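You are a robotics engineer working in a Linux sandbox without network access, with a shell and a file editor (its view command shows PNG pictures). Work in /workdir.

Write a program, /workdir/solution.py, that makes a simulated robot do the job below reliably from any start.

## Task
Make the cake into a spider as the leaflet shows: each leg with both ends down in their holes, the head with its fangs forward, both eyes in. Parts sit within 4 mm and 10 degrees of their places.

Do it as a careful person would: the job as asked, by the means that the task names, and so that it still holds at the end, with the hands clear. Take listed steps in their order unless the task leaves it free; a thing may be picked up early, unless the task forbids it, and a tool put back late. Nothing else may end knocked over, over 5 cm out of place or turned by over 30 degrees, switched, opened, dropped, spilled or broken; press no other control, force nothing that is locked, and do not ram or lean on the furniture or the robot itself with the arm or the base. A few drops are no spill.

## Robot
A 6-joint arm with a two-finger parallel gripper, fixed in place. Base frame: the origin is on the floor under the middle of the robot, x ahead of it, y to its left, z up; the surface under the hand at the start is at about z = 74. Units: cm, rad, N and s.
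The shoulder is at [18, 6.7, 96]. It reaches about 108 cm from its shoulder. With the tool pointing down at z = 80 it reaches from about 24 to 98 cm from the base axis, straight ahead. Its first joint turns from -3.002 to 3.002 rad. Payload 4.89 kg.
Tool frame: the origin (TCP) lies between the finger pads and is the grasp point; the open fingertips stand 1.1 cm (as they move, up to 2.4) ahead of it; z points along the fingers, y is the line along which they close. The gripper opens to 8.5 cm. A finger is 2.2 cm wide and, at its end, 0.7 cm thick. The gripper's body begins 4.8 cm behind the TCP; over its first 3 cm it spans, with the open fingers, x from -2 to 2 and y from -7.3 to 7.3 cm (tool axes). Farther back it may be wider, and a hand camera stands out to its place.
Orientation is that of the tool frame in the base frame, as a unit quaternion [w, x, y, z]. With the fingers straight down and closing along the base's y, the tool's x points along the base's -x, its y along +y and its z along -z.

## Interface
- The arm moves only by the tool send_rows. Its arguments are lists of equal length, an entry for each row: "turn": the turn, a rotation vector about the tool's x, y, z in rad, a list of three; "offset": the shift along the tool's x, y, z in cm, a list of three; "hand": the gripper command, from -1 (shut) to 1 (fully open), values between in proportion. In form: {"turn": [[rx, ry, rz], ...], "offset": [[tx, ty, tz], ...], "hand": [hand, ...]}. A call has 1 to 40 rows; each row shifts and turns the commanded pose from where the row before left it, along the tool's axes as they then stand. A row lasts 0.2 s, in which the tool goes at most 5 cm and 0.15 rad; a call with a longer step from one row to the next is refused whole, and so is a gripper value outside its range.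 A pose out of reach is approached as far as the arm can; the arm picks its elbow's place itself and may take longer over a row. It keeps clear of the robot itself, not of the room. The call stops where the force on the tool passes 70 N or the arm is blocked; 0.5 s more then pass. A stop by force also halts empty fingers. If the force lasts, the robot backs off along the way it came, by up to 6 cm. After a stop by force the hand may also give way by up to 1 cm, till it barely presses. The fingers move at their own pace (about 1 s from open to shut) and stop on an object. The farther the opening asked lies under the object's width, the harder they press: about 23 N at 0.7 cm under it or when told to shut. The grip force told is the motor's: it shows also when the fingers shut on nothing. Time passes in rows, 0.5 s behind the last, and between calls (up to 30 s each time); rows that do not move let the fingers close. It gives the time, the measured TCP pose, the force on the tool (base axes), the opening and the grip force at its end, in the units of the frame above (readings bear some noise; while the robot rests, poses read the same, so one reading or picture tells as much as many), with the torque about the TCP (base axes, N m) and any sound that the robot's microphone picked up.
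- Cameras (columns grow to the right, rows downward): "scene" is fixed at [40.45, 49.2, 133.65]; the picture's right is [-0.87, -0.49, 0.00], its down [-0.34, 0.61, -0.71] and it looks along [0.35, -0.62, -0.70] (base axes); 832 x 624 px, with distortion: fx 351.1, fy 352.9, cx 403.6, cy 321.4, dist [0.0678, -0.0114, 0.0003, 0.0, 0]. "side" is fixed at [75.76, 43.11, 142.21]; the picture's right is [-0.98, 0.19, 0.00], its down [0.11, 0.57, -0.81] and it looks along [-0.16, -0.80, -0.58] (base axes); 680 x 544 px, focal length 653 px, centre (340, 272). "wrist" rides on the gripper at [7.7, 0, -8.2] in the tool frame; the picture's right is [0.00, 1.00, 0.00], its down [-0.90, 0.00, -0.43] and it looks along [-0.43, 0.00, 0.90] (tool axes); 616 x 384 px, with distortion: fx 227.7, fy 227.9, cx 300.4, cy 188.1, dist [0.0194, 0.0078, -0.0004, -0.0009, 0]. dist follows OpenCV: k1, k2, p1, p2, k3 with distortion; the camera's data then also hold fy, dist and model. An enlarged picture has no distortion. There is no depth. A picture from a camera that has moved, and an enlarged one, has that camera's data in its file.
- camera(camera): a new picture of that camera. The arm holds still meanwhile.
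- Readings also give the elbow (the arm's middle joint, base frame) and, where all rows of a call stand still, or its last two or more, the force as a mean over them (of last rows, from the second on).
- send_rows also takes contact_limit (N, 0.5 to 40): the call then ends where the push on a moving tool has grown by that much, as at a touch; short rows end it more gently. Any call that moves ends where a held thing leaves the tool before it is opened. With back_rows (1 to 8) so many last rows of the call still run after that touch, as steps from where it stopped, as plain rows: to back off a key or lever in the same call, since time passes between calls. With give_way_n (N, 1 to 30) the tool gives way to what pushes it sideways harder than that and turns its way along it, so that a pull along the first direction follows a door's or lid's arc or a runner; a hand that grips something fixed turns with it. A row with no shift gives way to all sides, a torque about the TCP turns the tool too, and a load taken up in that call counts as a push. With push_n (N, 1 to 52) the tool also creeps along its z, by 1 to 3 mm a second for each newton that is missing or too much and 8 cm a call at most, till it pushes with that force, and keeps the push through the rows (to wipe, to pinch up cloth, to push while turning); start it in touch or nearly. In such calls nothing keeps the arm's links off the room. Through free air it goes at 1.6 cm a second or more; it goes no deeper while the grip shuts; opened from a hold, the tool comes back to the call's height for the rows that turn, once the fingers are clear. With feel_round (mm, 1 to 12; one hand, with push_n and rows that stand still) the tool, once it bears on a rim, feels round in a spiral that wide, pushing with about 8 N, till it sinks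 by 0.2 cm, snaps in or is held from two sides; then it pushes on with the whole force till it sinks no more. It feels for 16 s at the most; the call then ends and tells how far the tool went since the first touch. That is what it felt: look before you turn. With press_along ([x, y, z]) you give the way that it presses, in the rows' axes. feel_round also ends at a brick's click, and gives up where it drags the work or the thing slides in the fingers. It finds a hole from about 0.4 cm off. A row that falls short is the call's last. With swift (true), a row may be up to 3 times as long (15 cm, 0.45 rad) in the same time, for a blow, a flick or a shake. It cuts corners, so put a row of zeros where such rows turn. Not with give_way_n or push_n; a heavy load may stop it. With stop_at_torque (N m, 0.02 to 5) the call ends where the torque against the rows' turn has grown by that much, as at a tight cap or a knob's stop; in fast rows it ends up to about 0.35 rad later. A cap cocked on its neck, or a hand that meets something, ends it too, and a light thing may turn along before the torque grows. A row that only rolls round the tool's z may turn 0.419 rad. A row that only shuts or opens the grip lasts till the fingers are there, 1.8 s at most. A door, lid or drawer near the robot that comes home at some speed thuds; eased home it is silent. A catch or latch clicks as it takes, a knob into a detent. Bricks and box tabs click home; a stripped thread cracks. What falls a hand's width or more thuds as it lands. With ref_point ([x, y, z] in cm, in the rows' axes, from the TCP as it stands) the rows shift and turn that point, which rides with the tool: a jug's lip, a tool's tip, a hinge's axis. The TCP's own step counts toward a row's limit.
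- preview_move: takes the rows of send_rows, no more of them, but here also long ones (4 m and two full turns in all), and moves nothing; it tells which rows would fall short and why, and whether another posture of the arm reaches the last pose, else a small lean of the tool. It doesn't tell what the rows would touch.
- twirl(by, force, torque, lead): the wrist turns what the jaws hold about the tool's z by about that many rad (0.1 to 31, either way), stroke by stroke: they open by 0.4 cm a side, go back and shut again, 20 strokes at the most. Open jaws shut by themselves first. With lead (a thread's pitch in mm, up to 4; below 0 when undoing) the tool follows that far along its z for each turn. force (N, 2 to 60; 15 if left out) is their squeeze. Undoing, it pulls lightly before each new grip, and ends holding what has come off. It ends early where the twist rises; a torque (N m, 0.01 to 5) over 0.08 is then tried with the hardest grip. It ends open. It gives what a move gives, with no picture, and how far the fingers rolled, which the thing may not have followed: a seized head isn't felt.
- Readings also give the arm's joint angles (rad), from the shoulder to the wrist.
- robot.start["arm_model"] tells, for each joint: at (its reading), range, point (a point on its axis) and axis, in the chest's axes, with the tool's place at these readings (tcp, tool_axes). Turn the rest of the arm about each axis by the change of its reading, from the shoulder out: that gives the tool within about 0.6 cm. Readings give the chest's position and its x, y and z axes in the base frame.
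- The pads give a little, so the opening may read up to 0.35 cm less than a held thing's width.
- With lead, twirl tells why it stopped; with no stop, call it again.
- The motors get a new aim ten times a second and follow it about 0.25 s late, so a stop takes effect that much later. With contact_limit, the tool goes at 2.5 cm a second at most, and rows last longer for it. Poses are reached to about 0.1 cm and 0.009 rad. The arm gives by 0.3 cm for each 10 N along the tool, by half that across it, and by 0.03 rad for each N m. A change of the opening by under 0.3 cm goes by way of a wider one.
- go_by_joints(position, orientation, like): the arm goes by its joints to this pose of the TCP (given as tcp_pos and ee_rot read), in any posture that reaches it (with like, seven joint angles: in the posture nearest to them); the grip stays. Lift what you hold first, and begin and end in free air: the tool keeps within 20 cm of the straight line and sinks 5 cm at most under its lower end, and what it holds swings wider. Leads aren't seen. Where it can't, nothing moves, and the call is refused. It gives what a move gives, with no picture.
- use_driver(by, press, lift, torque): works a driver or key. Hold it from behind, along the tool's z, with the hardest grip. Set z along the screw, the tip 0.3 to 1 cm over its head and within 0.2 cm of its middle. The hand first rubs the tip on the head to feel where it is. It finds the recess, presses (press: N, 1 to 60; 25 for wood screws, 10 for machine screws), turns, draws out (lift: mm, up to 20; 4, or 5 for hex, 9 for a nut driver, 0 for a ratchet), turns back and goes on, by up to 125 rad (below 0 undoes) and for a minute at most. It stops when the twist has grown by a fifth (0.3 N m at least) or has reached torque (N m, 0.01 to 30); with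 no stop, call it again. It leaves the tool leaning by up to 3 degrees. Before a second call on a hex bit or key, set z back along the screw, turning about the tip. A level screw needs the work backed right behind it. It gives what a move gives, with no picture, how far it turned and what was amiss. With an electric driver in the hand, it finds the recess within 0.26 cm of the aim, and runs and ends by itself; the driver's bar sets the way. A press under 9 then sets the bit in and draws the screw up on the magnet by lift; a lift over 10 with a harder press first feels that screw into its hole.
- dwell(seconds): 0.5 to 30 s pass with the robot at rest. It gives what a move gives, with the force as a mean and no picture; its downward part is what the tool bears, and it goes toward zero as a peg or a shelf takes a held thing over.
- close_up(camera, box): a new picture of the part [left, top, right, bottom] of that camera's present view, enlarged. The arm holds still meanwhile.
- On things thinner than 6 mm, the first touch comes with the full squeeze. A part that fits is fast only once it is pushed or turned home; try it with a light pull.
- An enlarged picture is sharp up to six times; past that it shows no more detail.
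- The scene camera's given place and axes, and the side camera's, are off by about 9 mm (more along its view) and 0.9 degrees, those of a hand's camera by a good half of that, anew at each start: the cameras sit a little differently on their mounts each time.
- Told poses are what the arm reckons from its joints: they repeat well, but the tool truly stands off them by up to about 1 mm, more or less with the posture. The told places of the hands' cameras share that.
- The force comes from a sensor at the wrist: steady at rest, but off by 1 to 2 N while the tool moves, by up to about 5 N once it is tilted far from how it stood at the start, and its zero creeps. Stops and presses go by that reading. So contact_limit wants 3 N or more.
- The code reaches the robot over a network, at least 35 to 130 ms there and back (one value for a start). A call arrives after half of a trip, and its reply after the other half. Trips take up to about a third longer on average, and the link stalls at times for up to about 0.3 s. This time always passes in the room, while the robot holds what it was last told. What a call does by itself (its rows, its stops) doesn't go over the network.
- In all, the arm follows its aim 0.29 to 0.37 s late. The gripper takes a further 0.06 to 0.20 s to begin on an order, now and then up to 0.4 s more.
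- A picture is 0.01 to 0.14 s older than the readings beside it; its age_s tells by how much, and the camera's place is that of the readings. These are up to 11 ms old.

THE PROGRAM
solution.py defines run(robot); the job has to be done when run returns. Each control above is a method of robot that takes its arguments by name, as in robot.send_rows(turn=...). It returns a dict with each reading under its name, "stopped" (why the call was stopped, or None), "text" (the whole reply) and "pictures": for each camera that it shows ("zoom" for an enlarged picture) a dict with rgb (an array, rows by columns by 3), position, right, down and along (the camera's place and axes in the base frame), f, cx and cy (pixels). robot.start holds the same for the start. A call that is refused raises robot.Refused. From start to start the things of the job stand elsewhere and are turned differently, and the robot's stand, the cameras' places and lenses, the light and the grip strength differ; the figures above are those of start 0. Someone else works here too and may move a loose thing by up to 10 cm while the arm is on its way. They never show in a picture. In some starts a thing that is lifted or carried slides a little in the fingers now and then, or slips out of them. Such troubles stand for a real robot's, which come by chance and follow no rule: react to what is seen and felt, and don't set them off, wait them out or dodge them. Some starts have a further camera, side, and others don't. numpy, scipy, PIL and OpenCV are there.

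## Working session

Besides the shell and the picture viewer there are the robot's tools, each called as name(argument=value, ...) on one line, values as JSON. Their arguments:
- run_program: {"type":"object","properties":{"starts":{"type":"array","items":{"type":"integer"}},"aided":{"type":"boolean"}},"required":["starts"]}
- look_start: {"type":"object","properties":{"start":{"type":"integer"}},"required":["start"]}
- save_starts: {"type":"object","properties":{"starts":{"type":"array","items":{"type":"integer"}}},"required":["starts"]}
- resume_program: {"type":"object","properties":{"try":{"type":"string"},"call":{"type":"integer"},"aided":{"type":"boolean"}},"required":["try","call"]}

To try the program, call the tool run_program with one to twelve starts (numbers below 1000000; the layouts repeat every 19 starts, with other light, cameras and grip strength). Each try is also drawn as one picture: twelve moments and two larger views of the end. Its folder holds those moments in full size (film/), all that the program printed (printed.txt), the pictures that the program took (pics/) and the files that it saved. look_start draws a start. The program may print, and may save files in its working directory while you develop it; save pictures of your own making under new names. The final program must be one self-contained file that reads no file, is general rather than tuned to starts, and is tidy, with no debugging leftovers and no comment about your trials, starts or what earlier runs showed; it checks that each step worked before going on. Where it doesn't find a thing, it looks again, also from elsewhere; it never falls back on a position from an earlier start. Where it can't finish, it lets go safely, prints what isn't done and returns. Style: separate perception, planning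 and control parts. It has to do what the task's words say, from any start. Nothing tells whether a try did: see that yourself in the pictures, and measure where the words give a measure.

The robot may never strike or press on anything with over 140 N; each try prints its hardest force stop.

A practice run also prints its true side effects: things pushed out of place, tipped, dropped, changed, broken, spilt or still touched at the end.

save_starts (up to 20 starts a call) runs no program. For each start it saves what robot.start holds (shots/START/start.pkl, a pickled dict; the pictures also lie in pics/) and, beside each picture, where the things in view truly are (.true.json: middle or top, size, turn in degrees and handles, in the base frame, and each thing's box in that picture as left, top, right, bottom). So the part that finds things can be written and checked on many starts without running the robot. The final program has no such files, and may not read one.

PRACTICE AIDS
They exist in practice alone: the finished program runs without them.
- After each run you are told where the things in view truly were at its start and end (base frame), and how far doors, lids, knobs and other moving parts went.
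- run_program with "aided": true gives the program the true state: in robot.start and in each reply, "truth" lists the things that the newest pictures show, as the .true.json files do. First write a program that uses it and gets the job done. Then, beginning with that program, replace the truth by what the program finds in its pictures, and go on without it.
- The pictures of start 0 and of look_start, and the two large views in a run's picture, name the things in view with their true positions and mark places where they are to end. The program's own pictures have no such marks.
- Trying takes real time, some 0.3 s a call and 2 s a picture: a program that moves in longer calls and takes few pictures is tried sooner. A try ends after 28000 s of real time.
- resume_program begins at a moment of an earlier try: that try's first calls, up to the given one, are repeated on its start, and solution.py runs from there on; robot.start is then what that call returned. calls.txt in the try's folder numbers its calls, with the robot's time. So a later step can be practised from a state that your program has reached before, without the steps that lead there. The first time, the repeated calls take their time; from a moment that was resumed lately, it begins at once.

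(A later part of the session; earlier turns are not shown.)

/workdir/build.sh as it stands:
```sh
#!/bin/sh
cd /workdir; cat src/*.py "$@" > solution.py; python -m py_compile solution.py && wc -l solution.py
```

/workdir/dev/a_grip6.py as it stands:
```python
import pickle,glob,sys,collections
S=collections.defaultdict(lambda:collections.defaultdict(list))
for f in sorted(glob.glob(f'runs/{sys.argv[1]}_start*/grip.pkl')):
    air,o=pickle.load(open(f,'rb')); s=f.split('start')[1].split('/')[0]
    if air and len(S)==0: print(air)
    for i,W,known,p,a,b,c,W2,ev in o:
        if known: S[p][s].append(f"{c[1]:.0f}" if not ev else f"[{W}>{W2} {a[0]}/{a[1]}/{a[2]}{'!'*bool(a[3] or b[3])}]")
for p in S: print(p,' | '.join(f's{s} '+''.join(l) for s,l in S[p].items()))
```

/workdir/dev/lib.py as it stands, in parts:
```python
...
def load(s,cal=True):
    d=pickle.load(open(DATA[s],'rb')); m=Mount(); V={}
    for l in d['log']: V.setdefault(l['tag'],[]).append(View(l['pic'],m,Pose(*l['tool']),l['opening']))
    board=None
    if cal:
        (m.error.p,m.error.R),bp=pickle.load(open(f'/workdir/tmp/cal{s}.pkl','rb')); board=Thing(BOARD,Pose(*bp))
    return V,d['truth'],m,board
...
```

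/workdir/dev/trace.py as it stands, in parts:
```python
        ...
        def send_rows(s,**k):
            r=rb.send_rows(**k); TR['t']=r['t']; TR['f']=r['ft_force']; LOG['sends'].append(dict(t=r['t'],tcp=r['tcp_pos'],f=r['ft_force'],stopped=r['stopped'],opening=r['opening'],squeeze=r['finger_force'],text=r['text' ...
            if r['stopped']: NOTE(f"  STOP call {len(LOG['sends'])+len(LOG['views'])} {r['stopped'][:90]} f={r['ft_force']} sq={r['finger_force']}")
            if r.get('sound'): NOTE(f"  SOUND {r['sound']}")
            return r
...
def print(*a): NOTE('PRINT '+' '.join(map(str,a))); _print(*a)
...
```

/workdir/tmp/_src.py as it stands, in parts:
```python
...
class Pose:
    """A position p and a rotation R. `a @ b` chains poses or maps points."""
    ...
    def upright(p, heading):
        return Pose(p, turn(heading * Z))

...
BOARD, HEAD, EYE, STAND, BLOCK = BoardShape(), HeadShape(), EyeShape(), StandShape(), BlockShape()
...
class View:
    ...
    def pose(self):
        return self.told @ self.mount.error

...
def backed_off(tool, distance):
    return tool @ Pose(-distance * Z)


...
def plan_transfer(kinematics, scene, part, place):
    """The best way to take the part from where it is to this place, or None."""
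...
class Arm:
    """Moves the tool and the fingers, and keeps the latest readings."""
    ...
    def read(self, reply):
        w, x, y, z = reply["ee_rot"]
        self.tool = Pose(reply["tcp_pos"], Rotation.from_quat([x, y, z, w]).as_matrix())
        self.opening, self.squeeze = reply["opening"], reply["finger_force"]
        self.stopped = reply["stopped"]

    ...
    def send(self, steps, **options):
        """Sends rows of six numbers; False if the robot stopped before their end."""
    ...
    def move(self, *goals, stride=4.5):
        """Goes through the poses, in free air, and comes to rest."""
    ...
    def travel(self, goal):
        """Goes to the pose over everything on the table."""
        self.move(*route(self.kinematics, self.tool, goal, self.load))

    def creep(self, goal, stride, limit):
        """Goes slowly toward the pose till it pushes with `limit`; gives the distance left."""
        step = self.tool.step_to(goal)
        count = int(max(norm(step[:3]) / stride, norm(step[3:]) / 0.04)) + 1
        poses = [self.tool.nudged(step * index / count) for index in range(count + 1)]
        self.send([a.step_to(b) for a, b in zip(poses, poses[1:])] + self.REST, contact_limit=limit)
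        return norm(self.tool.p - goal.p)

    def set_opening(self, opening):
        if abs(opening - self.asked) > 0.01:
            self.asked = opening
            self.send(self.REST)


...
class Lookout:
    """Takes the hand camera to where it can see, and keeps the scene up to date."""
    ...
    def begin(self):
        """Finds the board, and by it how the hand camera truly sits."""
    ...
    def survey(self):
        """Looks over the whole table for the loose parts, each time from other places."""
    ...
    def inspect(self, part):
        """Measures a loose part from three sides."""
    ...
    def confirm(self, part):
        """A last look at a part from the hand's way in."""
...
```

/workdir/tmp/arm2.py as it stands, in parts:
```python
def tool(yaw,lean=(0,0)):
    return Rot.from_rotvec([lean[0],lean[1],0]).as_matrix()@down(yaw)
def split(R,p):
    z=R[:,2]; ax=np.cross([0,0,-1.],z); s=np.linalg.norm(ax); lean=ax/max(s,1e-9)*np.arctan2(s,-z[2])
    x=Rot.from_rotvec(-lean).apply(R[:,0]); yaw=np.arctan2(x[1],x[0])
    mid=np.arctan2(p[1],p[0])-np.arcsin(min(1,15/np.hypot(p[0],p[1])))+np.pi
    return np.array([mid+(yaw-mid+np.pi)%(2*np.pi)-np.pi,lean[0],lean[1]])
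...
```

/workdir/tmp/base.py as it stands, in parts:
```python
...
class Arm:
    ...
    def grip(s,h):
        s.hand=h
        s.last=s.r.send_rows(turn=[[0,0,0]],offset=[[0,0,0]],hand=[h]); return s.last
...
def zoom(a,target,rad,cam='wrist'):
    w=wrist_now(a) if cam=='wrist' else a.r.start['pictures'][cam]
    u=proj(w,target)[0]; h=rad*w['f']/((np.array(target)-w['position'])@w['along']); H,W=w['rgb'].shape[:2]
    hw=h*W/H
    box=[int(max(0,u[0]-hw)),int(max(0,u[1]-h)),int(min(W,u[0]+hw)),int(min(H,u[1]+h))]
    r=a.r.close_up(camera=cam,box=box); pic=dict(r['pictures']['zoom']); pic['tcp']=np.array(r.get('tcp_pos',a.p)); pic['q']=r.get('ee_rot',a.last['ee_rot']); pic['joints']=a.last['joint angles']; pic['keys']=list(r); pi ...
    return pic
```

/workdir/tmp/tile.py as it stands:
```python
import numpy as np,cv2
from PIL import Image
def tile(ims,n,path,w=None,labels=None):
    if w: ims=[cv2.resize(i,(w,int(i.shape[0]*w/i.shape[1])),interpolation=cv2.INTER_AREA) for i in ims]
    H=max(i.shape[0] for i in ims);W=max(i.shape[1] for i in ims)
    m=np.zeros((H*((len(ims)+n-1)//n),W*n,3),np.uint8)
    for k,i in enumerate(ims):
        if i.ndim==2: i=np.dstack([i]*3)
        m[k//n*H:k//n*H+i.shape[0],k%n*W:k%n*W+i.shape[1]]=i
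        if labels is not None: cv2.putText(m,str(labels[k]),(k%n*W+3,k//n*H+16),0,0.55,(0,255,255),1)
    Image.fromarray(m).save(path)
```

run_program(starts=[5,9])

```text
start 5: the program ran to its end; ended at 830 s after 547 calls; force stops 0; side effects: sp leg0 broken; sp leg1 broken; sp leg3 broken; sp leg2 broken; sp leg5 broken; sp leg6 broken; picture: runs/015_start5/film.png
truly, at the start (base frame, cm): long chocolate leg middle [78.2, -25.0, 80.2], turned 172.0 degrees; short chocolate leg middle [78.3, -29.9, 79.6], turned 172.0 degrees; long chocolate leg middle [76.8, -34.5, 80.2], turned 172.0 degrees; short chocolate leg middle [76.9, -39.4, 79.6], turned 172.0 degrees; long chocolate leg middle [42.9, -68.3, 80.2], turned 140.0 degrees; short chocolate leg middle [40.4, -72.5, 79.6], turned 140.0 degrees; long chocolate leg middle [36.7, -75.6, 80.2], turned 140.0 degrees; short chocolate leg middle [34.3, -79.8, 79.6], turned 140.0 degrees; chocolate spider head middle [16.9, -74.9, 75.9], turned -162.0 degrees; sugar eye middle [23.7, -87.5, 75.5], turned -117.0 degrees; sugar eye middle [35.5, -59.8, 75.5], turned -15.0 degrees; topper stand middle [26.2, -64.3, 75.1], turned -135.0 degrees
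truly, at the end (base frame, cm): long chocolate leg middle [78.3, -24.6, 80.2], turned 165.0 degrees; short chocolate leg middle [78.4, -29.9, 79.6], turned 172.0 degrees; long chocolate leg middle [76.7, -35.1, 80.2], turned 179.0 degrees; short chocolate leg middle [76.9, -39.4, 79.6], turned 172.0 degrees; long chocolate leg middle [43.1, -67.9, 80.2], turned 135.0 degrees; short chocolate leg middle [40.4, -72.4, 79.6], turned 140.0 degrees; long chocolate leg middle [36.4, -75.8, 80.2], turned 144.0 degrees; short chocolate leg middle [34.2, -79.8, 79.6], turned 140.0 degrees; chocolate spider head middle [16.9, -74.9, 75.9], turned -162.0 degrees; sugar eye middle [23.7, -87.5, 75.5], turned -117.0 degrees; sugar eye middle [35.5, -59.8, 75.5], turned -15.0 degrees; drying block middle [76.7, -32.1, 77.1], turned -98.0 degrees; marker cap middle [81.9, -9.3, 74.5], turned 25.0 degrees; arm bone middle [96.2, -15.5, 78.4], turned 135.0 degrees; food pen middle [88.9, -2.5, 80.8], turned -45.0 degrees; arm bone middle [99.7, -12.0, 78.4], turned 135.0 degrees

start 9: the program ran to its end; ended at 680 s after 465 calls; force stops 0; side effects: sp leg0 broken; sp leg1 broken; sp leg2 broken; sp leg5 broken; sp leg6 broken; picture: runs/015_start9/film.png
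truly, at the start (base frame, cm): long chocolate leg middle [84.2, 6.8, 80.2], turned 144.0 degrees; short chocolate leg middle [82.0, 2.5, 79.6], turned 144.0 degrees; long chocolate leg middle [78.6, -0.9, 80.2], turned 144.0 degrees; short chocolate leg middle [76.4, -5.3, 79.6], turned 144.0 degrees; long chocolate leg middle [43.7, -42.9, 80.2], turned 138.0 degrees; short chocolate leg middle [41.1, -47.0, 79.6], turned 138.0 degrees; long chocolate leg middle [37.3, -50.0, 80.2], turned 138.0 degrees; short chocolate leg middle [34.6, -54.1, 79.6], turned 138.0 degrees; chocolate spider head middle [50.2, -57.9, 75.9], turned -173.0 degrees; sugar eye middle [33.9, -28.8, 75.5], turned 126.0 degrees; sugar eye middle [40.9, -60.7, 75.5], turned 25.0 degrees; cake board middle [61.0, -22.7, 78.4], turned -135.0 degrees; topper stand middle [33.2, -36.0, 75.1], turned -135.0 degrees; drying block middle [38.5, -47.9, 77.1], turned -132.0 degrees; leaflet middle [76.5, -40.9, 87.3], turned -137.0 degrees
truly, at the end (base frame, cm): long chocolate leg middle [84.3, 6.9, 80.2], turned 144.0 degrees; short chocolate leg middle [82.2, 2.6, 79.6], turned 144.0 degrees; long chocolate leg middle [78.8, -0.5, 80.2], turned 139.0 degrees; short chocolate leg middle [76.5, -5.2, 79.6], turned 142.0 degrees; long chocolate leg middle [43.8, -42.3, 80.2], turned 134.0 degrees; short chocolate leg middle [40.9, -46.8, 79.6], turned 137.0 degrees; long chocolate leg middle [36.9, -50.1, 80.2], turned 143.0 degrees; short chocolate leg middle [34.6, -54.0, 79.6], turned 138.0 degrees; chocolate spider head middle [50.2, -57.9, 75.9], turned -173.0 degrees; sugar eye middle [33.9, -28.8, 75.5], turned 126.0 degrees; sugar eye middle [40.9, -60.7, 75.5], turned 25.0 degrees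; drying block middle [79.7, 1.4, 77.1], turned -126.0 degrees; marker cap middle [88.9, 19.0, 74.5], turned 25.0 degrees; arm bone middle [103.2, 12.8, 78.4], turned 135.0 degrees; food pen middle [95.9, 25.8, 80.8], turned -45.0 degrees; pen stand middle [95.8, 25.8, 76.8], turned -135.0 degrees
```

```bash
cd /workdir; python dev/a_grip6.py 015
```

```text
[(0.5, (2.04, 0.1, 1.9, '')), (0.3, (1.97, 0.1, 1.9, '')), (0.21, (2.01, 0.1, 2.0, '')), (0.16, (2.04, 0.1, 2.0, '')), (0.11, (2.01, 0.0, 1.9, '')), (0.06, (2.01, 0.1, 2.9, '')), ('turn', 0.1, (2.04, 0.0, 2.1, '')), ('turn', 0.06, (1.97, 0.1, 2.1, '')), ('turn', 0.04, (2.04, 0.1, 1.9, '')), ('turn', 0.02, (2.01, 0.0, 1.9, ''))]
light s5 00100100[1.22>1.12 1.12/0.2/1.2] | s9 00000000
long s5 [1.66>1.42 1.39/2.4/2.0!]43[1.66>1.34 1.33/0.1/2.3] | s9 [1.29>1.2 1.04/2.1/2.3]44
twol s5 [1.42>1.3 1.16/14.6/1.1]4[1.66>1.31 1.56/0.1/1.8!] | s9 4[1.27>1.07 0.97/20.8/1.1!]14
two1 s5 10121012[1.66>1.17 1.22/7.8/1.2!] | s9 14867713[1.66>1.15 1.15/20.7/1.2!]
deep s5 126913[1.66>1.52 1.29/3.9/2.6!] | s9 8658[1.51>1.32 1.15/5.0/2.1!]
jitw s5 4[1.38>1.13 1.16/2.4/2.1!]64 | s9 6[1.66>1.34 1.48/3.3/2.1!]4
two2 s5 109101061010[1.63>1.14 1.12/0.5/2.3!] | s9 71614[1.66>1.51 1.3/3.6/2.4!]
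jit s5 4534[1.22>0.99 0.88/1.9/2.4] | s9 [1.29>1.22 1.04/3.2/2.2!]44
limit s5 431733[1.52>1.33 1.19/0.6/2.2!] | s9 [1.66>1.34 1.33/0.0/2.2!][1.33>1.18 1.04/2.0/2.3]
swift s5 43[1.39>1.3 1.16/2.0/2.4]3 | s9 4123469109
jit3 s5 4[1.66>1.33 1.33/0.1/2.3]4 | s9 3[1.38>1.27 1.15/2.6/2.3]9
wide s5 48[1.66>1.35 1.33/0.1/2.9!]6 | s9 5512[1.66>1.22 1.22/0.0/2.9!]
over s5 474384342 | s9 63234[1.32>1.2 1.08/1.6/1.7]
```

```bash
cd /workdir; python - <<'E'
import pickle,glob
for f in sorted(glob.glob('runs/015_start*/grip.pkl')):
    air,o=pickle.load(open(f,'rb')); print(f); last=None; s=''
    for i,W,known,p,a,b,c,W2,ev in o:
        if i!=last: s+='\n'; last=i
        s+=f"{p}{'' if known else '?'}{'' if W==1.66 else '@%.2f'%W}:{a[0]}/{a[1]:.0f}/{a[2]}{'!'*bool(a[3])}>{c[0]}/{c[1]} "
    print('\n'.join(l[:520] for l in s.split('\n')))
E
```

```text
runs/015_start5/grip.pkl

light:1.63/0/1.2>1.63/0.3 long:1.39/2/2.0!>1.36/0.7 twol@1.42:1.16/15/1.1>1.16/2.1 two1@1.30:1.05/9/1.1>1.05/10.0 deep@1.30:0.99/12/1.5>0.99/11.9 jitw@1.30:1.09/5/2.7>1.09/4.0 two2@1.30:0.99/10/1.5>0.99/10.2 jit@1.30:1.12/4/2.3>1.12/3.8 limit@1.30:1.12/4/2.3>1.12/4.2 swift@1.30:1.12/4/2.3>1.12/4.0 jit3@1.30:1.12/4/2.3>1.12/4.2 wide@1.30:1.12/4/2.1>1.12/3.7 over@1.30:1.12/4/1.8>1.12/4.1 two1@1.30:0.95/13/1.8>0.95/12.4 
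jit3:1.33/0/2.3>1.33/0.1 jit?@1.30:1.12/5/2.3>1.12/4.4 deep@1.38:1.09/6/2.3>1.09/5.9 light@1.38:1.29/1/1.1>1.29/0.2 limit@1.38:1.16/2/2.3>1.16/2.7 swift@1.38:1.12/3/2.3>1.12/2.7 two2@1.38:1.05/9/1.5>1.05/8.7 jitw@1.38:1.16/2/2.1!>0.92/5.7 jit@1.13:0.95/4/2.4>0.95/5.0 over@1.13:0.92/8/1.8>0.92/7.3 wide@1.13:0.92/9/2.2>0.92/8.4 light@1.13:1.12/0/1.1>1.12/0.6 limit@1.13:0.75/17/2.3>0.75/16.8 two1@1.13:0.82/9/1.1>0.82/9.8 
jit:1.5/3/2.3>1.5/2.8 over:1.43/4/1.7>1.43/4.0 wide:1.33/0/2.9!>1.33/0.1 swift?@1.30:1.12/5/2.4>1.12/4.2 swift@1.39:1.16/2/2.4>1.16/2.2 deep@1.30:1.05/9/1.5>1.05/8.7 two2@1.30:1.05/9/1.5>1.05/10.5 limit@1.30:1.12/5/2.4>1.12/3.3 jit@1.30:1.12/4/2.3>1.12/3.5 deep@1.30:0.95/12/2.0>0.95/12.9 two1@1.30:0.95/12/1.9>0.95/12.3 light@1.30:1.29/0/1.3>1.29/0.1 over@1.30:1.09/4/1.8>1.09/3.4 two2@1.30:0.99/10/1.5>0.99/10.1 
limit:1.43/3/2.4>1.43/3.0 light:1.63/0/1.1>1.63/0.3 two1:1.22/8/1.2>1.16/0.2 jit?@1.13:0.95/4/2.3>0.95/4.5 over@1.22:1.16/0/1.8>0.82/7.8 jit@1.22:0.88/2/2.4>0.88/1.6 
deep:1.29/4/2.6!>1.29/3.6 two2@1.52:1.22/6/1.5>1.22/5.7 light@1.52:1.5/0/1.2>1.5/0.8 limit@1.52:1.19/1/2.2!>1.22/1.8 two2@1.33:1.05/10/1.6>1.05/10.0 over@1.33:1.12/4/1.7>1.12/4.2 light@1.33:1.29/1/1.2>1.29/0.5 long@1.33:1.12/4/2.4>1.12/3.8 two2@1.33:1.05/10/1.6>1.05/9.5 twol@1.33:1.12/4/1.2>1.12/4.3 over@1.33:1.12/4/1.7>1.12/3.2 jit3@1.33:1.12/3/2.3>1.12/4.1 over@1.33:1.12/4/1.7>1.12/3.9 long@1.33:1.12/3/2.3>1.12/2.9 
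light:1.6/1/1.4>1.6/0.0 twol:1.56/0/1.8>1.29/0.7 two2?@1.26:0.95/12/1.6>0.92/11.1 two2@1.63:1.12/0/2.3!>1.12/0.6 jitw?@1.09:0.92/5/2.8>0.92/5.1 jitw@1.22:0.92/6/2.9>0.92/5.8 over@1.22:0.99/3/1.2>0.99/2.5 wide@1.22:0.92/7/2.0>0.92/6.4 swift@1.22:0.99/3/2.3>0.99/3.0 light@1.22:1.12/0/1.2>1.12/0.1 jitw?@1.09:0.88/13/2.7>0.88/13.2 long:1.33/0/2.3>1.33/0.2 jit3?@1.30:0.99/2/2.4>0.99/2.2 jitw@1.11:0.95/4/2.8>0.95/4.0 
runs/015_start9/grip.pkl

limit:1.33/0/2.2!>1.33/0.1 jit?@1.30:1.08/4/2.3>1.08/3.8 deep@1.29:1.01/8/1.5>1.01/8.2 two2@1.29:1.01/7/1.5>1.01/6.9 twol@1.29:1.04/4/1.1>1.04/4.2 two1@1.29:0.97/14/1.1>0.97/13.8 swift@1.29:1.08/4/2.3>1.08/4.2 jit@1.29:1.04/3/2.2!>1.04/2.6 jitw@1.29:0.97/6/2.9>0.97/6.3 over@1.29:0.97/6/1.7>0.97/6.1 light@1.29:1.19/0/1.3>1.19/0.5 wide@1.29:1.01/6/2.1>1.01/4.9 jit3@1.29:1.04/4/2.3>1.04/3.4 long@1.29:1.04/2/2.3>1.04/2.6 
jitw:1.48/3/2.1!>1.33/0.1 twol?@1.30:1.08/6/1.1>1.08/5.2 deep@1.38:1.08/6/1.3>1.08/5.9 wide@1.38:1.08/5/1.9>1.08/4.7 jit3@1.38:1.15/3/2.3>1.15/2.4 two2@1.27:0.97/15/1.6>0.94/15.5 twol@1.27:0.97/21/1.1>1.01/1.3 light@1.07:1.01/1/1.3>1.01/0.4 swift@1.07:0.79/12/2.3>0.79/12.3 over@1.07:0.86/3/1.6>0.86/3.2 two1@1.07:0.79/8/1.1>0.79/8.1 light@1.07:1.04/0/1.1>1.04/0.3 wide@1.07:0.79/12/1.9>0.79/12.0 two2@1.07:0.79/14/1.5>0.79/14.0 
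two1:1.33/7/1.1>1.33/6.4 over:1.44/2/1.7>1.44/2.5 deep:1.33/5/1.2>1.33/5.4 swift:1.4/3/2.3>1.4/2.8 light:1.66/0/1.1>1.66/0.2 wide:1.22/0/2.9!>1.22/0.0 swift?@1.19:0.94/0/2.3>0.94/0.1 
two2:1.3/4/2.4!>1.3/3.5 over@1.51:1.3/3/1.7>1.3/3.0 deep@1.51:1.19/8/1.3>1.19/7.5 two1@1.51:1.19/7/1.1>1.19/7.3 swift@1.51:1.3/3/2.3>1.3/3.6 deep@1.51:1.15/5/2.1!>1.12/3.2 two1@1.32:1.04/7/1.1>1.04/7.2 light@1.32:1.22/0/1.1>1.22/0.5 over@1.32:1.08/4/1.6>1.08/3.8 swift@1.32:1.08/5/2.3>1.08/5.5 light@1.32:1.3/0/1.5>1.3/0.2 two1@1.32:1.01/16/1.2>0.94/13.4 over@1.32:1.08/2/1.7>1.08/1.9 swift@1.20:0.94/9/2.2>0.94/9.3 
jit:1.4/4/2.3>1.4/4.2 light:1.66/1/1.3>1.66/0.4 two1:1.15/21/1.2>1.12/0.5 limit?@1.09:0.97/6/2.3>0.97/6.0 limit@1.33:1.04/2/2.3>1.04/2.3 long@1.18:1.01/4/2.3>1.01/4.1 swift@1.18:0.94/9/2.2>0.94/9.8 twol@1.18:0.97/13/1.1>0.86/13.5 light@1.18:1.15/0/1.3>1.15/0.2 jitw@1.18:0.97/5/2.5>0.97/4.5 long@1.18:1.01/4/2.3>1.01/3.7 swift@1.18:0.94/9/2.3>0.94/9.4 jit@1.18:1.01/4/2.3>1.01/3.7 jit3@1.18:0.94/10/2.3>0.94/8.8 
```

```bash
cd /workdir; cat > dev/x_grip7.py <<'E'

PROTO=dict(a=(1,[.68,.36]),b=(1,[.66,.66,.34]),c=(1,[.60,.28]),d=(1,[.60,.60,.28]),e=(.6,[.68,.36]),f=(1,[.78,.38]),l=(1,[.08]))
def run(robot):
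    import pickle,random
    arm=Arm(robot); lk=Lookout(robot,arm); sc=lk.begin(); lk.survey(); T=[0]; out=[]; air=[]
    def rows(hands,turns=(),**o):
        n=len(hands); turns=list(turns)+[0]*(n-len(turns))
        r=robot.send_rows(offset=[[0,0,0]]*n,turn=[[0,x,0] for x in turns],hand=[min(1,2*h/8.52-1) for h in hands],**o); t0=T[0]; T[0]=r['t']; arm.read(r); arm.asked=hands[-1]
        return (r['opening'],r['finger_force'],round(r['t']-t0,1),r['stopped'][15:17] if r['stopped'] else '')
    P=PROTO; rnd=random.Random(int(arm.tool.p[0]*1000)); bad={k:0 for k in P}; n={k:0 for k in P}
    parts=sorted([p for p in sc.loose if isinstance(p.shape,LegShape)],key=lambda p:p.pose.p[0])
    for i,part in enumerate(parts):
        try:
            hold=plan_transfer(arm.kinematics,sc,part,Pose.upright(sc.board.pose.p+8*Z,sc.board.pose.heading)).hold; W=hold.width
            arm.set_opening(W+1); arm.travel(backed_off(part.pose@hold.tool,6)); lk.confirm(part); g=part.pose@hold.tool
            arm.creep(backed_off(g,2),.5,4); arm.creep(g,.3,4)
            for k in range(16):
                p=min(P,key=lambda p:n[p]+8*bad[p]+rnd.random()); f,U=P[p]
                rows([W+f]*5); U=U+U[-1:]*(4-len(U)); a=rows([W-u for u in U],[.02,-.02,-.02,.02]); b=rows([arm.asked]*2); c=rows([arm.asked]*2)
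                F=(b[1]+c[1])/2; W2=c[0]+F/16.5; ev=bool(a[3] or b[3] or c[3]) or W2<W-.11 or abs(a[0]-c[0])>.09 or a[1]>7
                out.append((i,round(W,2),True,p,a,b,c,round(W2,2),ev)); n[p]+=1; bad[p]+=ev
                if W2<W-.11: break
            rows([2.66]); arm.move(backed_off(g,6))
        except (Trouble,AttributeError) as t: pass
    pickle.dump((air,out),open('grip.pkl','wb'))
E
./build.sh dev/x_grip7.py
```

```text
1437 solution.py
```

run_program(starts=[5,9], aided=true)

```text
start 5: the program ran to its end; ended at 349 s after 215 calls; force stops 0; side effects: sp leg0 broken; sp leg3 broken; sp leg4 broken; sp leg5 broken; sp leg6 broken; picture: runs/016_start5/film.png
truly, at the start (base frame, cm): long chocolate leg middle [78.2, -25.0, 80.2], turned 172.0 degrees; short chocolate leg middle [78.3, -29.9, 79.6], turned 172.0 degrees; long chocolate leg middle [76.8, -34.5, 80.2], turned 172.0 degrees; short chocolate leg middle [76.9, -39.4, 79.6], turned 172.0 degrees; long chocolate leg middle [42.9, -68.3, 80.2], turned 140.0 degrees; short chocolate leg middle [40.4, -72.5, 79.6], turned 140.0 degrees; long chocolate leg middle [36.7, -75.6, 80.2], turned 140.0 degrees; short chocolate leg middle [34.3, -79.8, 79.6], turned 140.0 degrees; chocolate spider head middle [16.9, -74.9, 75.9], turned -162.0 degrees; sugar eye middle [23.7, -87.5, 75.5], turned -117.0 degrees; sugar eye middle [35.5, -59.8, 75.5], turned -15.0 degrees; topper stand middle [26.2, -64.3, 75.1], turned -135.0 degrees
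truly, at the end (base frame, cm): long chocolate leg middle [78.2, -25.0, 80.2], turned 172.0 degrees; short chocolate leg middle [78.3, -29.9, 79.6], turned 172.0 degrees; long chocolate leg middle [76.8, -34.5, 80.2], turned 172.0 degrees; short chocolate leg middle [76.9, -39.4, 79.6], turned 172.0 degrees; long chocolate leg middle [42.9, -68.3, 80.2], turned 139.0 degrees; short chocolate leg middle [40.3, -72.5, 79.6], turned 141.0 degrees; long chocolate leg middle [36.7, -75.6, 80.2], turned 140.0 degrees; short chocolate leg middle [34.2, -79.9, 79.6], turned 140.0 degrees; chocolate spider head middle [16.9, -74.9, 75.9], turned -162.0 degrees; sugar eye middle [23.7, -87.5, 75.5], turned -117.0 degrees; sugar eye middle [35.5, -59.8, 75.5], turned -15.0 degrees; drying block middle [76.7, -32.1, 77.1], turned -98.0 degrees; marker cap middle [81.9, -9.3, 74.5], turned 25.0 degrees; arm bone middle [96.2, -15.5, 78.4], turned 135.0 degrees; food pen middle [88.9, -2.5, 80.8], turned -45.0 degrees; arm bone middle [99.7, -12.0, 78.4], turned 135.0 degrees

start 9: the program ran to its end; ended at 445 s after 287 calls; force stops 0; side effects: sp leg1 broken; sp leg3 broken; sp leg2 broken; sp leg4 broken; sp leg5 broken; sp leg7 broken; picture: runs/016_start9/film.png
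truly, at the start (base frame, cm): long chocolate leg middle [84.2, 6.8, 80.2], turned 144.0 degrees; short chocolate leg middle [82.0, 2.5, 79.6], turned 144.0 degrees; long chocolate leg middle [78.6, -0.9, 80.2], turned 144.0 degrees; short chocolate leg middle [76.4, -5.3, 79.6], turned 144.0 degrees; long chocolate leg middle [43.7, -42.9, 80.2], turned 138.0 degrees; short chocolate leg middle [41.1, -47.0, 79.6], turned 138.0 degrees; long chocolate leg middle [37.3, -50.0, 80.2], turned 138.0 degrees; short chocolate leg middle [34.6, -54.1, 79.6], turned 138.0 degrees; chocolate spider head middle [50.2, -57.9, 75.9], turned -173.0 degrees; sugar eye middle [33.9, -28.8, 75.5], turned 126.0 degrees; sugar eye middle [40.9, -60.7, 75.5], turned 25.0 degrees; cake board middle [61.0, -22.7, 78.4], turned -135.0 degrees; topper stand middle [33.2, -36.0, 75.1], turned -135.0 degrees; drying block middle [38.5, -47.9, 77.1], turned -132.0 degrees; leaflet middle [76.5, -40.9, 87.3], turned -137.0 degrees
truly, at the end (base frame, cm): long chocolate leg middle [84.2, 6.8, 80.2], turned 144.0 degrees; short chocolate leg middle [82.1, 2.5, 79.6], turned 144.0 degrees; long chocolate leg middle [78.5, -1.0, 80.2], turned 143.0 degrees; short chocolate leg middle [76.4, -5.3, 79.6], turned 144.0 degrees; long chocolate leg middle [43.7, -42.9, 80.2], turned 138.0 degrees; short chocolate leg middle [41.1, -46.9, 79.6], turned 138.0 degrees; long chocolate leg middle [37.3, -50.0, 80.2], turned 138.0 degrees; short chocolate leg middle [34.7, -54.1, 79.6], turned 138.0 degrees; chocolate spider head middle [50.2, -57.9, 75.9], turned -173.0 degrees; sugar eye middle [33.9, -28.8, 75.5], turned 126.0 degrees; sugar eye middle [40.9, -60.7, 75.5], turned 25.0 degrees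; drying block middle [79.6, 1.3, 77.1], turned -126.0 degrees; marker cap middle [88.9, 19.0, 74.5], turned 25.0 degrees; food pen middle [95.9, 25.8, 80.8], turned -45.0 degrees; arm bone middle [103.2, 12.8, 78.4], turned 135.0 degrees; pen stand middle [95.8, 25.8, 76.8], turned -135.0 degrees
```

```bash
cd /workdir; python dev/a_grip6.py 016; python - <<'E'
import pickle,glob
for f in sorted(glob.glob('runs/016_start*/grip.pkl')):
    air,o=pickle.load(open(f,'rb')); last=None; s=''
    for i,W,known,p,a,b,c,W2,ev in o:
        if i!=last: s+='\n'; last=i
        s+=f"{p}{W2*100-100:.0f}{'*'*ev} "
    print(s)
E
```

```text
b s5 [1.66>1.33 2.75/0.5/2.2]3 | s9 [1.66>1.35 1.33/0.5/2.1]3[1.66>1.37 1.37/0.1/2.0]
l s5 10000011001 | s9 1101101001011
e s5 [1.66>1.47 1.39/2.6/2.1][1.66>1.41 1.36/0.7/2.1] | s9 444432[1.66>1.31 1.3/0.1/2.1]
d s5 22345[1.66>1.4 1.39/0.0/2.2] | s9 4242362[1.66>1.4 1.4/0.1/2.1]
c s5 21222233[1.66>1.39 1.39/0.2/2.2] | s9 322233323322[1.66>1.49 1.48/1.3/2.1]
a s5 [1.66>1.41 2.69/0.5/2.4][1.66>1.33 1.29/0.0/2.1] | s9 334[1.66>1.37 1.37/0.0/2.1]3
f s5 3[1.66>1.64 2.18/1.1/2.3][1.66>1.38 1.36/1.4/2.2] | s9 3[1.66>1.22 1.87/1.2/2.1]4[1.66>1.36 1.33/0.6/2.1]

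b33* 
l64 e47* 
d63 c63 a41* 
f62 f64* d62 l62 c59 c62 d59 l62 d61 c63 l65 c63 l60 d66 l62 d40* 
c67 l65 c66 l66 c64 l62 c39* 
e41* 
a33* 
b60 l62 l65 f38* 

b35* 
d68 e68 c62 f63 l61 a62 f22* 
l62 d62 c63 e68 a64 e67 l60 c62 d68 a65 c65 e68 a37* 
l64 d63 l64 e64 d64 c63 e66 c66 d72 l60 c63 d61 e31* 
l63 c59 d40* 
l71 c61 l61 b64 l69 c66 f68 l67 b37* 
c62 l64 c60 f36* 
a62 l69 c49* 
```

```bash
cd /workdir; sed -i 's/^PROTO=.*/PROTO=dict(g=(1,[.36,.27]),h=(1,[.36,.18]),i=(1,[.36,.30,.24,.18]),j=(1,[.30,.21]),m=(1,[.17,.08]),n=(1,[.26,.17,.08]),o=(1,[.28,.10]),p=(1,[.30,.30,.12]))/' dev/x_grip7.py; ./build.sh dev/x_grip7.py; cat > dev/a_grip7.py <<'E'
import pickle,glob,sys,collections,numpy as np
S=collections.defaultdict(lambda:collections.defaultdict(list))
for f in sorted(glob.glob(f'runs/{sys.argv[1]}_start*/grip.pkl')):
    air,o=pickle.load(open(f,'rb')); s=f.split('start')[1].split('/')[0]
    for i,W,known,p,a,b,c,W2,ev in o: S[p][s].append((a,b,c,W2,ev))
for p in sorted(S):
    print(p,*[f"| s{s} n={len(l)} op={np.mean([r[2][0] for r in l if not r[4]]):.2f} F="+','.join(f"{(r[1][1]+r[2][1])*5:.0f}" if not r[4] else f"[{r[3]} {r[0][0]}/{r[0][1]}/{r[0][2]}{'!'*bool(r[0][3] or r[1][3])}]" for r in l) for s,l in S[p].items()])
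E
```

```text
1437 solution.py
```

run_program(starts=[5], aided=true)

```text
start 5: the program ran to its end; ended at 458 s after 287 calls; force stops 0; side effects: sp leg4 broken; sp leg5 broken; picture: runs/017_start5/film.png
truly, at the start (base frame, cm): long chocolate leg middle [78.2, -25.0, 80.2], turned 172.0 degrees; short chocolate leg middle [78.3, -29.9, 79.6], turned 172.0 degrees; long chocolate leg middle [76.8, -34.5, 80.2], turned 172.0 degrees; short chocolate leg middle [76.9, -39.4, 79.6], turned 172.0 degrees; long chocolate leg middle [42.9, -68.3, 80.2], turned 140.0 degrees; short chocolate leg middle [40.4, -72.5, 79.6], turned 140.0 degrees; long chocolate leg middle [36.7, -75.6, 80.2], turned 140.0 degrees; short chocolate leg middle [34.3, -79.8, 79.6], turned 140.0 degrees; chocolate spider head middle [16.9, -74.9, 75.9], turned -162.0 degrees; sugar eye middle [23.7, -87.5, 75.5], turned -117.0 degrees; sugar eye middle [35.5, -59.8, 75.5], turned -15.0 degrees; topper stand middle [26.2, -64.3, 75.1], turned -135.0 degrees
truly, at the end (base frame, cm): long chocolate leg middle [78.2, -25.0, 80.2], turned 171.0 degrees; short chocolate leg middle [78.3, -29.9, 79.6], turned 172.0 degrees; long chocolate leg middle [76.8, -34.5, 80.2], turned 172.0 degrees; short chocolate leg middle [76.9, -39.4, 79.6], turned 172.0 degrees; long chocolate leg middle [42.9, -68.3, 80.2], turned 140.0 degrees; short chocolate leg middle [40.4, -72.5, 79.6], turned 141.0 degrees; long chocolate leg middle [36.7, -75.7, 80.2], turned 140.0 degrees; short chocolate leg middle [34.3, -79.9, 79.6], turned 140.0 degrees; chocolate spider head middle [16.9, -74.9, 75.9], turned -162.0 degrees; sugar eye middle [23.7, -87.5, 75.5], turned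 -117.0 degrees; sugar eye middle [35.5, -59.8, 75.5], turned -15.0 degrees; drying block middle [76.7, -32.1, 77.1], turned -98.0 degrees; marker cap middle [81.9, -9.3, 74.5], turned 25.0 degrees; arm bone middle [96.2, -15.5, 78.4], turned 135.0 degrees; food pen middle [88.9, -2.5, 80.8], turned -45.0 degrees; arm bone middle [99.7, -12.0, 78.4], turned 135.0 degrees
```

```bash
cd /workdir; python dev/a_grip7.py 017 2>/dev/null
```

```text
g | s5 n=5 op=1.52 F=20,19,[1.43 1.43/0.2/2.3],28,20
h | s5 n=5 op=1.56 F=14,11,13,[1.53 1.5/0.8/2.1],[1.51 1.5/0.2/1.5]
i | s5 n=4 op=1.56 F=[1.43 1.16/14.5/2.1],13,14,15
j | s5 n=5 op=1.53 F=15,18,15,[1.4 1.39/0.1/2.4],[1.51 1.5/0.2/2.2]
m | s5 n=12 op=1.60 F=10,10,10,5,7,7,7,10,10,4,2,8
n | s5 n=6 op=1.60 F=10,10,4,4,4,[1.66 1.84/0.2/1.5]
o | s5 n=12 op=1.61 F=6,6,7,10,8,6,4,3,5,10,4,2
p | s5 n=4 op=1.60 F=8,[1.53 1.5/12.8/2.5!],8,[1.6 2.07/0.4/2.1]
```

```bash
cd /workdir; cat > dev/x_grip8.py <<'E'

def run(robot):
    arm=Arm(robot); lk=Lookout(robot,arm); sc=lk.begin(); lk.survey(); T=[0]; out=[]
    def rows(hands):
        n=len(hands); r=robot.send_rows(offset=[[0,0,0]]*n,turn=[[0,0,0]]*n,hand=[min(1,2*h/8.52-1) for h in hands]); t0=T[0]; T[0]=r['t']; arm.read(r); arm.asked=hands[-1]
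        return r['opening'],r['finger_force'],round(r['t']-t0,1),r['ft_force'][2],r['stopped']
    def bias(w):
        r=rows([w]); return f"{100*(r[0]-w):.0f}"+"'"*(r[2]>1.55)
    def force(n=4): return np.mean([rows([arm.asked])[1] for _ in range(n)])
    for name,pre in (('plain',[2.66]),('small',[2.66,2.5,2.66]),('half',[3.1,2.66]),('full',[8.52,2.66]),('shut',[0,2.66]),('d.6',[2.17]),('d.35',[1.92]),('d.2',[1.77]),('up',[1.2]),('plain',[2.66])):
        s=name+': '
        for k in range(8):
            b=[bias(w) for w in pre]; s+=b[-1]+'>'+bias(1.57+.004*k)+' '
        out.append(s)
    for part in [p for p in sc.loose if not isinstance(p.shape,LegShape)]:
        try:
            lk.inspect(part)
            if part.pose.tilt>.1: continue
            hold=plan_transfer(arm.kinematics,sc,part,Pose.upright(sc.board.pose.p+8*Z,sc.board.pose.heading)).hold; W=hold.width
            arm.set_opening(W+1); arm.travel(backed_off(part.pose@hold.tool,6)); lk.confirm(part); g=part.pose@hold.tool
            arm.creep(backed_off(g,2),.5,4); arm.creep(g,.3,4); s=f'{part.shape.name} bite {hold.tool.p}: '
            for u in ((-.05,0,.03,.06,.09,.09,.09,.12,.12,.12,.15,.15) if part.shape is EYE else (-.05,0,.05,.09,.09,.13,.18,.18,.23,.28,.28)):
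                b=bias(W+1); r=rows([W-u]); s+=f"{u}:b{b} {r[0]}/{force():.2f}/{r[2]}{'!'*bool(r[4])}; "
            z0=robot.dwell(seconds=1)['ft_force']; arm.send([[0,0,-.3,0,0,0]]*3+arm.REST); z1=robot.dwell(seconds=1)['ft_force']; f=force(); arm.send([[0,0,.3,0,0,0]]*3+arm.REST)
            rows([W+1]); arm.move(backed_off(g,1)); z2=robot.dwell(seconds=1)['ft_force']; out.append(s+f' weigh {z0} {z1} {z2} {f:.2f}'); arm.move(backed_off(g,6))
        except (Trouble,AttributeError) as t: out.append(str(t))
    open('grip.txt','w').write('\n'.join(out))
E
./build.sh dev/x_grip8.py
```

```text
1439 solution.py
```

run_program(starts=[2,5], aided=true)

```text
start 2: the program ran to its end; ended at 712 s after 507 calls; force stops 0; side effects: none; picture: runs/018_start2/film.png
truly, at the start (base frame, cm): long chocolate leg middle [84.8, 6.4, 80.2], turned 147.0 degrees; short chocolate leg middle [82.9, 1.9, 79.6], turned 147.0 degrees; long chocolate leg middle [79.6, -1.6, 80.2], turned 147.0 degrees; short chocolate leg middle [77.6, -6.1, 79.6], turned 147.0 degrees; long chocolate leg middle [46.0, -39.2, 80.2], turned 139.0 degrees; short chocolate leg middle [43.4, -43.3, 79.6], turned 139.0 degrees; long chocolate leg middle [39.7, -46.4, 80.2], turned 139.0 degrees; short chocolate leg middle [37.1, -50.6, 79.6], turned 139.0 degrees; chocolate spider head middle [37.2, -63.2, 75.9], turned 49.0 degrees; sugar eye middle [49.6, -50.5, 75.5], turned 143.0 degrees; sugar eye middle [26.7, -35.0, 75.5], turned 123.0 degrees; drying block middle [80.5, 0.6, 77.1], turned -123.0 degrees; cake board middle [61.0, -22.7, 78.4], turned -135.0 degrees; marker cap middle [88.9, 19.0, 74.5], turned 25.0 degrees
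truly, at the end (base frame, cm): long chocolate leg middle [84.8, 6.4, 80.2], turned 147.0 degrees; short chocolate leg middle [82.9, 1.9, 79.6], turned 147.0 degrees; long chocolate leg middle [79.6, -1.6, 80.2], turned 147.0 degrees; short chocolate leg middle [77.6, -6.1, 79.6], turned 147.0 degrees; long chocolate leg middle [46.0, -39.2, 80.2], turned 139.0 degrees; short chocolate leg middle [43.4, -43.3, 79.6], turned 139.0 degrees; long chocolate leg middle [39.7, -46.4, 80.2], turned 139.0 degrees; short chocolate leg middle [37.1, -50.6, 79.6], turned 139.0 degrees; chocolate spider head middle [37.2, -63.2, 75.9], turned 50.0 degrees; sugar eye middle [53.9, -43.3, 75.0], turned 151.0 degrees; sugar eye middle [26.7, -35.0, 75.5], turned 122.0 degrees; topper stand middle [33.2, -36.0, 75.1], turned -135.0 degrees; drying block middle [40.9, -44.3, 77.1], turned -131.0 degrees; cake board middle [61.0, -22.7, 78.4], turned -135.0 degrees

start 5: the program ran to its end; ended at 698 s after 507 calls; force stops 0; side effects: none; picture: runs/018_start5/film.png
truly, at the start (base frame, cm): long chocolate leg middle [78.2, -25.0, 80.2], turned 172.0 degrees; short chocolate leg middle [78.3, -29.9, 79.6], turned 172.0 degrees; long chocolate leg middle [76.8, -34.5, 80.2], turned 172.0 degrees; short chocolate leg middle [76.9, -39.4, 79.6], turned 172.0 degrees; long chocolate leg middle [42.9, -68.3, 80.2], turned 140.0 degrees; short chocolate leg middle [40.4, -72.5, 79.6], turned 140.0 degrees; long chocolate leg middle [36.7, -75.6, 80.2], turned 140.0 degrees; short chocolate leg middle [34.3, -79.8, 79.6], turned 140.0 degrees; chocolate spider head middle [16.9, -74.9, 75.9], turned -162.0 degrees; sugar eye middle [23.7, -87.5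, 75.5], turned -117.0 degrees; sugar eye middle [35.5, -59.8, 75.5], turned -15.0 degrees; topper stand middle [26.2, -64.3, 75.1], turned -135.0 degrees
truly, at the end (base frame, cm): long chocolate leg middle [78.2, -25.0, 80.2], turned 172.0 degrees; short chocolate leg middle [78.3, -29.9, 79.6], turned 172.0 degrees; long chocolate leg middle [76.8, -34.5, 80.2], turned 172.0 degrees; short chocolate leg middle [76.9, -39.4, 79.6], turned 172.0 degrees; long chocolate leg middle [42.9, -68.3, 80.2], turned 140.0 degrees; short chocolate leg middle [40.4, -72.5, 79.6], turned 140.0 degrees; long chocolate leg middle [36.7, -75.6, 80.2], turned 140.0 degrees; short chocolate leg middle [34.3, -79.8, 79.6], turned 140.0 degrees; chocolate spider head middle [16.8, -74.9, 75.9], turned -162.0 degrees; sugar eye middle [23.7, -87.5, 75.5], turned -117.0 degrees; sugar eye middle [35.5, -59.8, 75.5], turned -13.0 degrees; drying block middle [37.9, -73.5, 77.1], turned -130.0 degrees; topper stand middle [26.2, -64.3, 75.1], turned -135.0 degrees
```

```bash
cd /workdir; cat runs/018_start2/grip.txt; echo; cat runs/018_start5/grip.txt
```

```text
plain: 6'>3 6>3 6>2 6>2 6>1 6>1 6>1 6>0 
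small: -6'>3 -1'>-2 -1'>-3 -6'>2 1'>1 6'>1 1'>-4 1'>-5 
half: 1'>3 1>3 1>-3 1>-3 1>-4 1>-4 1>-4 1>-5 
full: -1'>-2 1'>3' -1'>-3 -1'>2 -1'>-4 1'>1 -1'>5 1'>-5 
shut: 1>3 1>3 1>2 1>2 1'>1 1'>1 1>1 1>0 
d.6: 3>3 3>3 3>2' 3>2 3>1 3>-4' -1>1' 3>0 
d.35: -4'>3' -4'>3' -4'>2' -4'>2 -4'>1' -4'>1' -4'>1' -4'>0' 
d.2: -1'>3' 4'>3' 4'>2' 4'>-3' -1'>-4' -1'>5' 55'>5 -5'>4' 
up: 5>-4' 5'>-4' 5'>-5' 5'>6' 5>5' 5>5' 5'>5 5>4 
plain: -1>-4 -1>-4 -1>-5 -1>6 -1>5 -1>5 -1>5 -1>4 
head bite [0.         0.         1.58357548]: -0.05:b2' 4.96/0.50/1.1; 0:b2 5.0/0.25/1.2; 0.05:b7 4.91/0.45/1.4; 0.09:b-2 4.84/0.72/1.6; 0.09:b-2 4.84/0.60/1.3; 0.13:b2 4.8/0.53/2.0!; 0.18:b7 4.84/0.60/2.1!; 0.18:b7 4.76/0.53/2.2!; 0.23:b2 4.68/1.10/1.6; 0.28:b2 4.72/1.20/1.2; 0.28:b-2 4.63/1.45/1.4;  weigh [0.8, -0.2, 0.0] [0.3, 0.1, -1.0] [0.8, 0.4, -0.5] 1.07
eye bite [0.         0.         1.84616394]: -0.05:b3' 1.92/0.08/1.2; 0:b3 1.92/0.10/1.1; 0.03:b3 1.92/0.08/1.2; 0.06:b3 1.81/0.10/1.3; 0.09:b3 1.81/0.03/1.1; 0.09:b3 1.81/0.05/1.2; 0.09:b3 1.81/0.05/1.2; 0.12:b3 1.81/0.05/1.4; 0.12:b3 1.81/0.05/1.2; 0.12:b3 1.81/0.05/1.4; 0.15:b3 1.72/0.05/1.1; 0.15:b3 1.72/0.05/1.3;  weigh [0.7, 0.1, 0.1] [0.1, -0.2, -1.0] [0.3, 0.1, -1.6] 0.05
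eye bite [0.         0.         1.84616394]: -0.05:b-2' 1.88/0.00/1.3; 0:b-2 1.88/0.00/1.3; 0.03:b-2 1.88/0.00/1.2; 0.06:b-2 1.83/1.40/1.4; 0.09:b3 1.83/0.30/1.2; 0.09:b5 1.83/0.08/1.5; 0.09:b-6 1.83/0.03/1.4; 0.12:b-6 1.81/1.27/1.3; 0.12:b-2 1.83/1.05/1.4; 0.12:b3' 1.76/0.85/1.4; 0.15:b-2 1.83/1.20/1.4; 0.15:b3 1.76/1.05/1.3;  weigh [-0.2, 0.2, -0.6] [0.4, -0.2, -1.2] [0.8, -0.1, -0.5] 0.93
plain: -1'>-1 -1>-1 -1>-2 -1>-2 -1>-3 -1>-3 -1>-3 -1>3 
small: -1'>-4 3'>-1 -1>-2 -8'>2 -8>1 3>-3 3'>-3 3>-4 
half: 3>-1 3>-1 -1>-2 -1>-2 -1>-3 -1>-3 -1>-3 -1'>3 
full: 3'>-1 -8'>3 3'>-2 -1'>-5 -1'>-3 -1'>4 3'>1 -1'>3 
shut: 3>3 3>3 3>2 3>2 3>1 3>1 3>1 3>0 
d.6: 4>3 4>3 4>2' 4>2 4>1 4>-3' 1>-3 1>-4 
d.35: 5'>-4 -2>-4 -2'>-5' -2>5 -2'>4 -2'>4 -2>4 -2'>3 
d.2: 54>20' 3>74 27'>-5 27>5 -4'>-3' 0>1' 0>-3' -4>3' 
up: 2>-4' 2>-4' 2>-5 2'>-5 2>-6' 2>4 -1'>1 2>3' 
plain: -1>-4 -1>-4 -1>-5 -1>-5 -1>-6 -1>4 -1>4 -1>3 
head bite [0.         0.         1.58357548]: -0.05:b1' 5.0/0.20/1.2; 0:b4 5.0/0.25/1.3; 0.05:b4 4.93/0.50/1.3; 0.09:b-2 4.9/1.23/1.2; 0.09:b1 4.9/0.55/1.1; 0.13:b4 4.83/0.38/1.3; 0.18:b-2 4.76/0.98/1.3; 0.18:b1 4.79/0.57/1.5; 0.23:b4 4.76/1.20/1.3; 0.28:b-2 4.69/1.02/1.3; 0.28:b4 4.59/1.60/1.6;  weigh [0.6, 1.0, 1.3] [0.1, 0.5, -0.7] [0.0, 1.5, 0.2] 1.40
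eye bite [0.         0.         1.84616394]: -0.05:b-1' 1.97/0.05/1.2; 0:b-1 1.87/0.05/1.1; 0.03:b-1 1.87/0.00/1.1; 0.06:b-1' 1.87/0.10/1.1; 0.09:b-1 1.8/0.53/1.6; 0.09:b-1 1.84/0.60/1.2; 0.09:b2 1.84/0.67/1.3; 0.12:b6 1.8/0.60/1.3; 0.12:b-1 1.8/0.42/1.3; 0.12:b2 1.84/0.67/1.2; 0.15:b2 1.8/0.95/1.3; 0.15:b-1 1.8/0.03/2.0!;  weigh [1.1, 0.6, 0.0] [0.2, 0.4, 0.2] [0.5, 0.6, -0.3] 0.05
eye bite [ 0.50836035 -0.50836035  1.70042959]: -0.05:b-1' 2.01/0.05/1.1; 0:b-1 1.87/0.10/1.2; 0.03:b-1 1.87/0.03/1.3; 0.06:b-1 1.87/0.05/1.4; 0.09:b-1 1.8/0.50/1.4; 0.09:b2 1.84/0.55/1.1; 0.09:b6 1.87/0.50/1.3; 0.12:b-1 1.8/0.62/1.2; 0.12:b-1 1.84/0.73/1.3; 0.12:b2 1.84/0.32/1.1; 0.15:b-4 1.8/0.65/1.3; 0.15:b-1 1.8/0.33/1.1;  weigh [0.2, 0.5, 0.9] [0.1, 0.6, -0.2] [0.1, 0.3, -0.2] 0.43
```

```bash
cd /workdir; ls runs/018_start2/pics | grep png | tail -14 | tr '\n' ' '; python - <<'E'
import sys,glob,os,numpy as np
sys.path.insert(0,'tmp')
from tile import tile
from PIL import Image
fs=sorted(glob.glob('runs/018_start2/pics/*zoom.png'),key=lambda f:int(os.path.basename(f).split('_')[0]))[-8:]
tile([np.array(Image.open(f).convert('RGB')) for f in fs],4,'tmp/a.png',w=400)
E
```

```text
030_zoom.png 033_zoom.png 266_zoom.png 268_zoom.png 272_zoom.png 275_zoom.png 362_zoom.png 364_zoom.png 367_zoom.png 370_zoom.png 462_zoom.png 464_zoom.png 468_zoom.png 470_zoom.png 
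```

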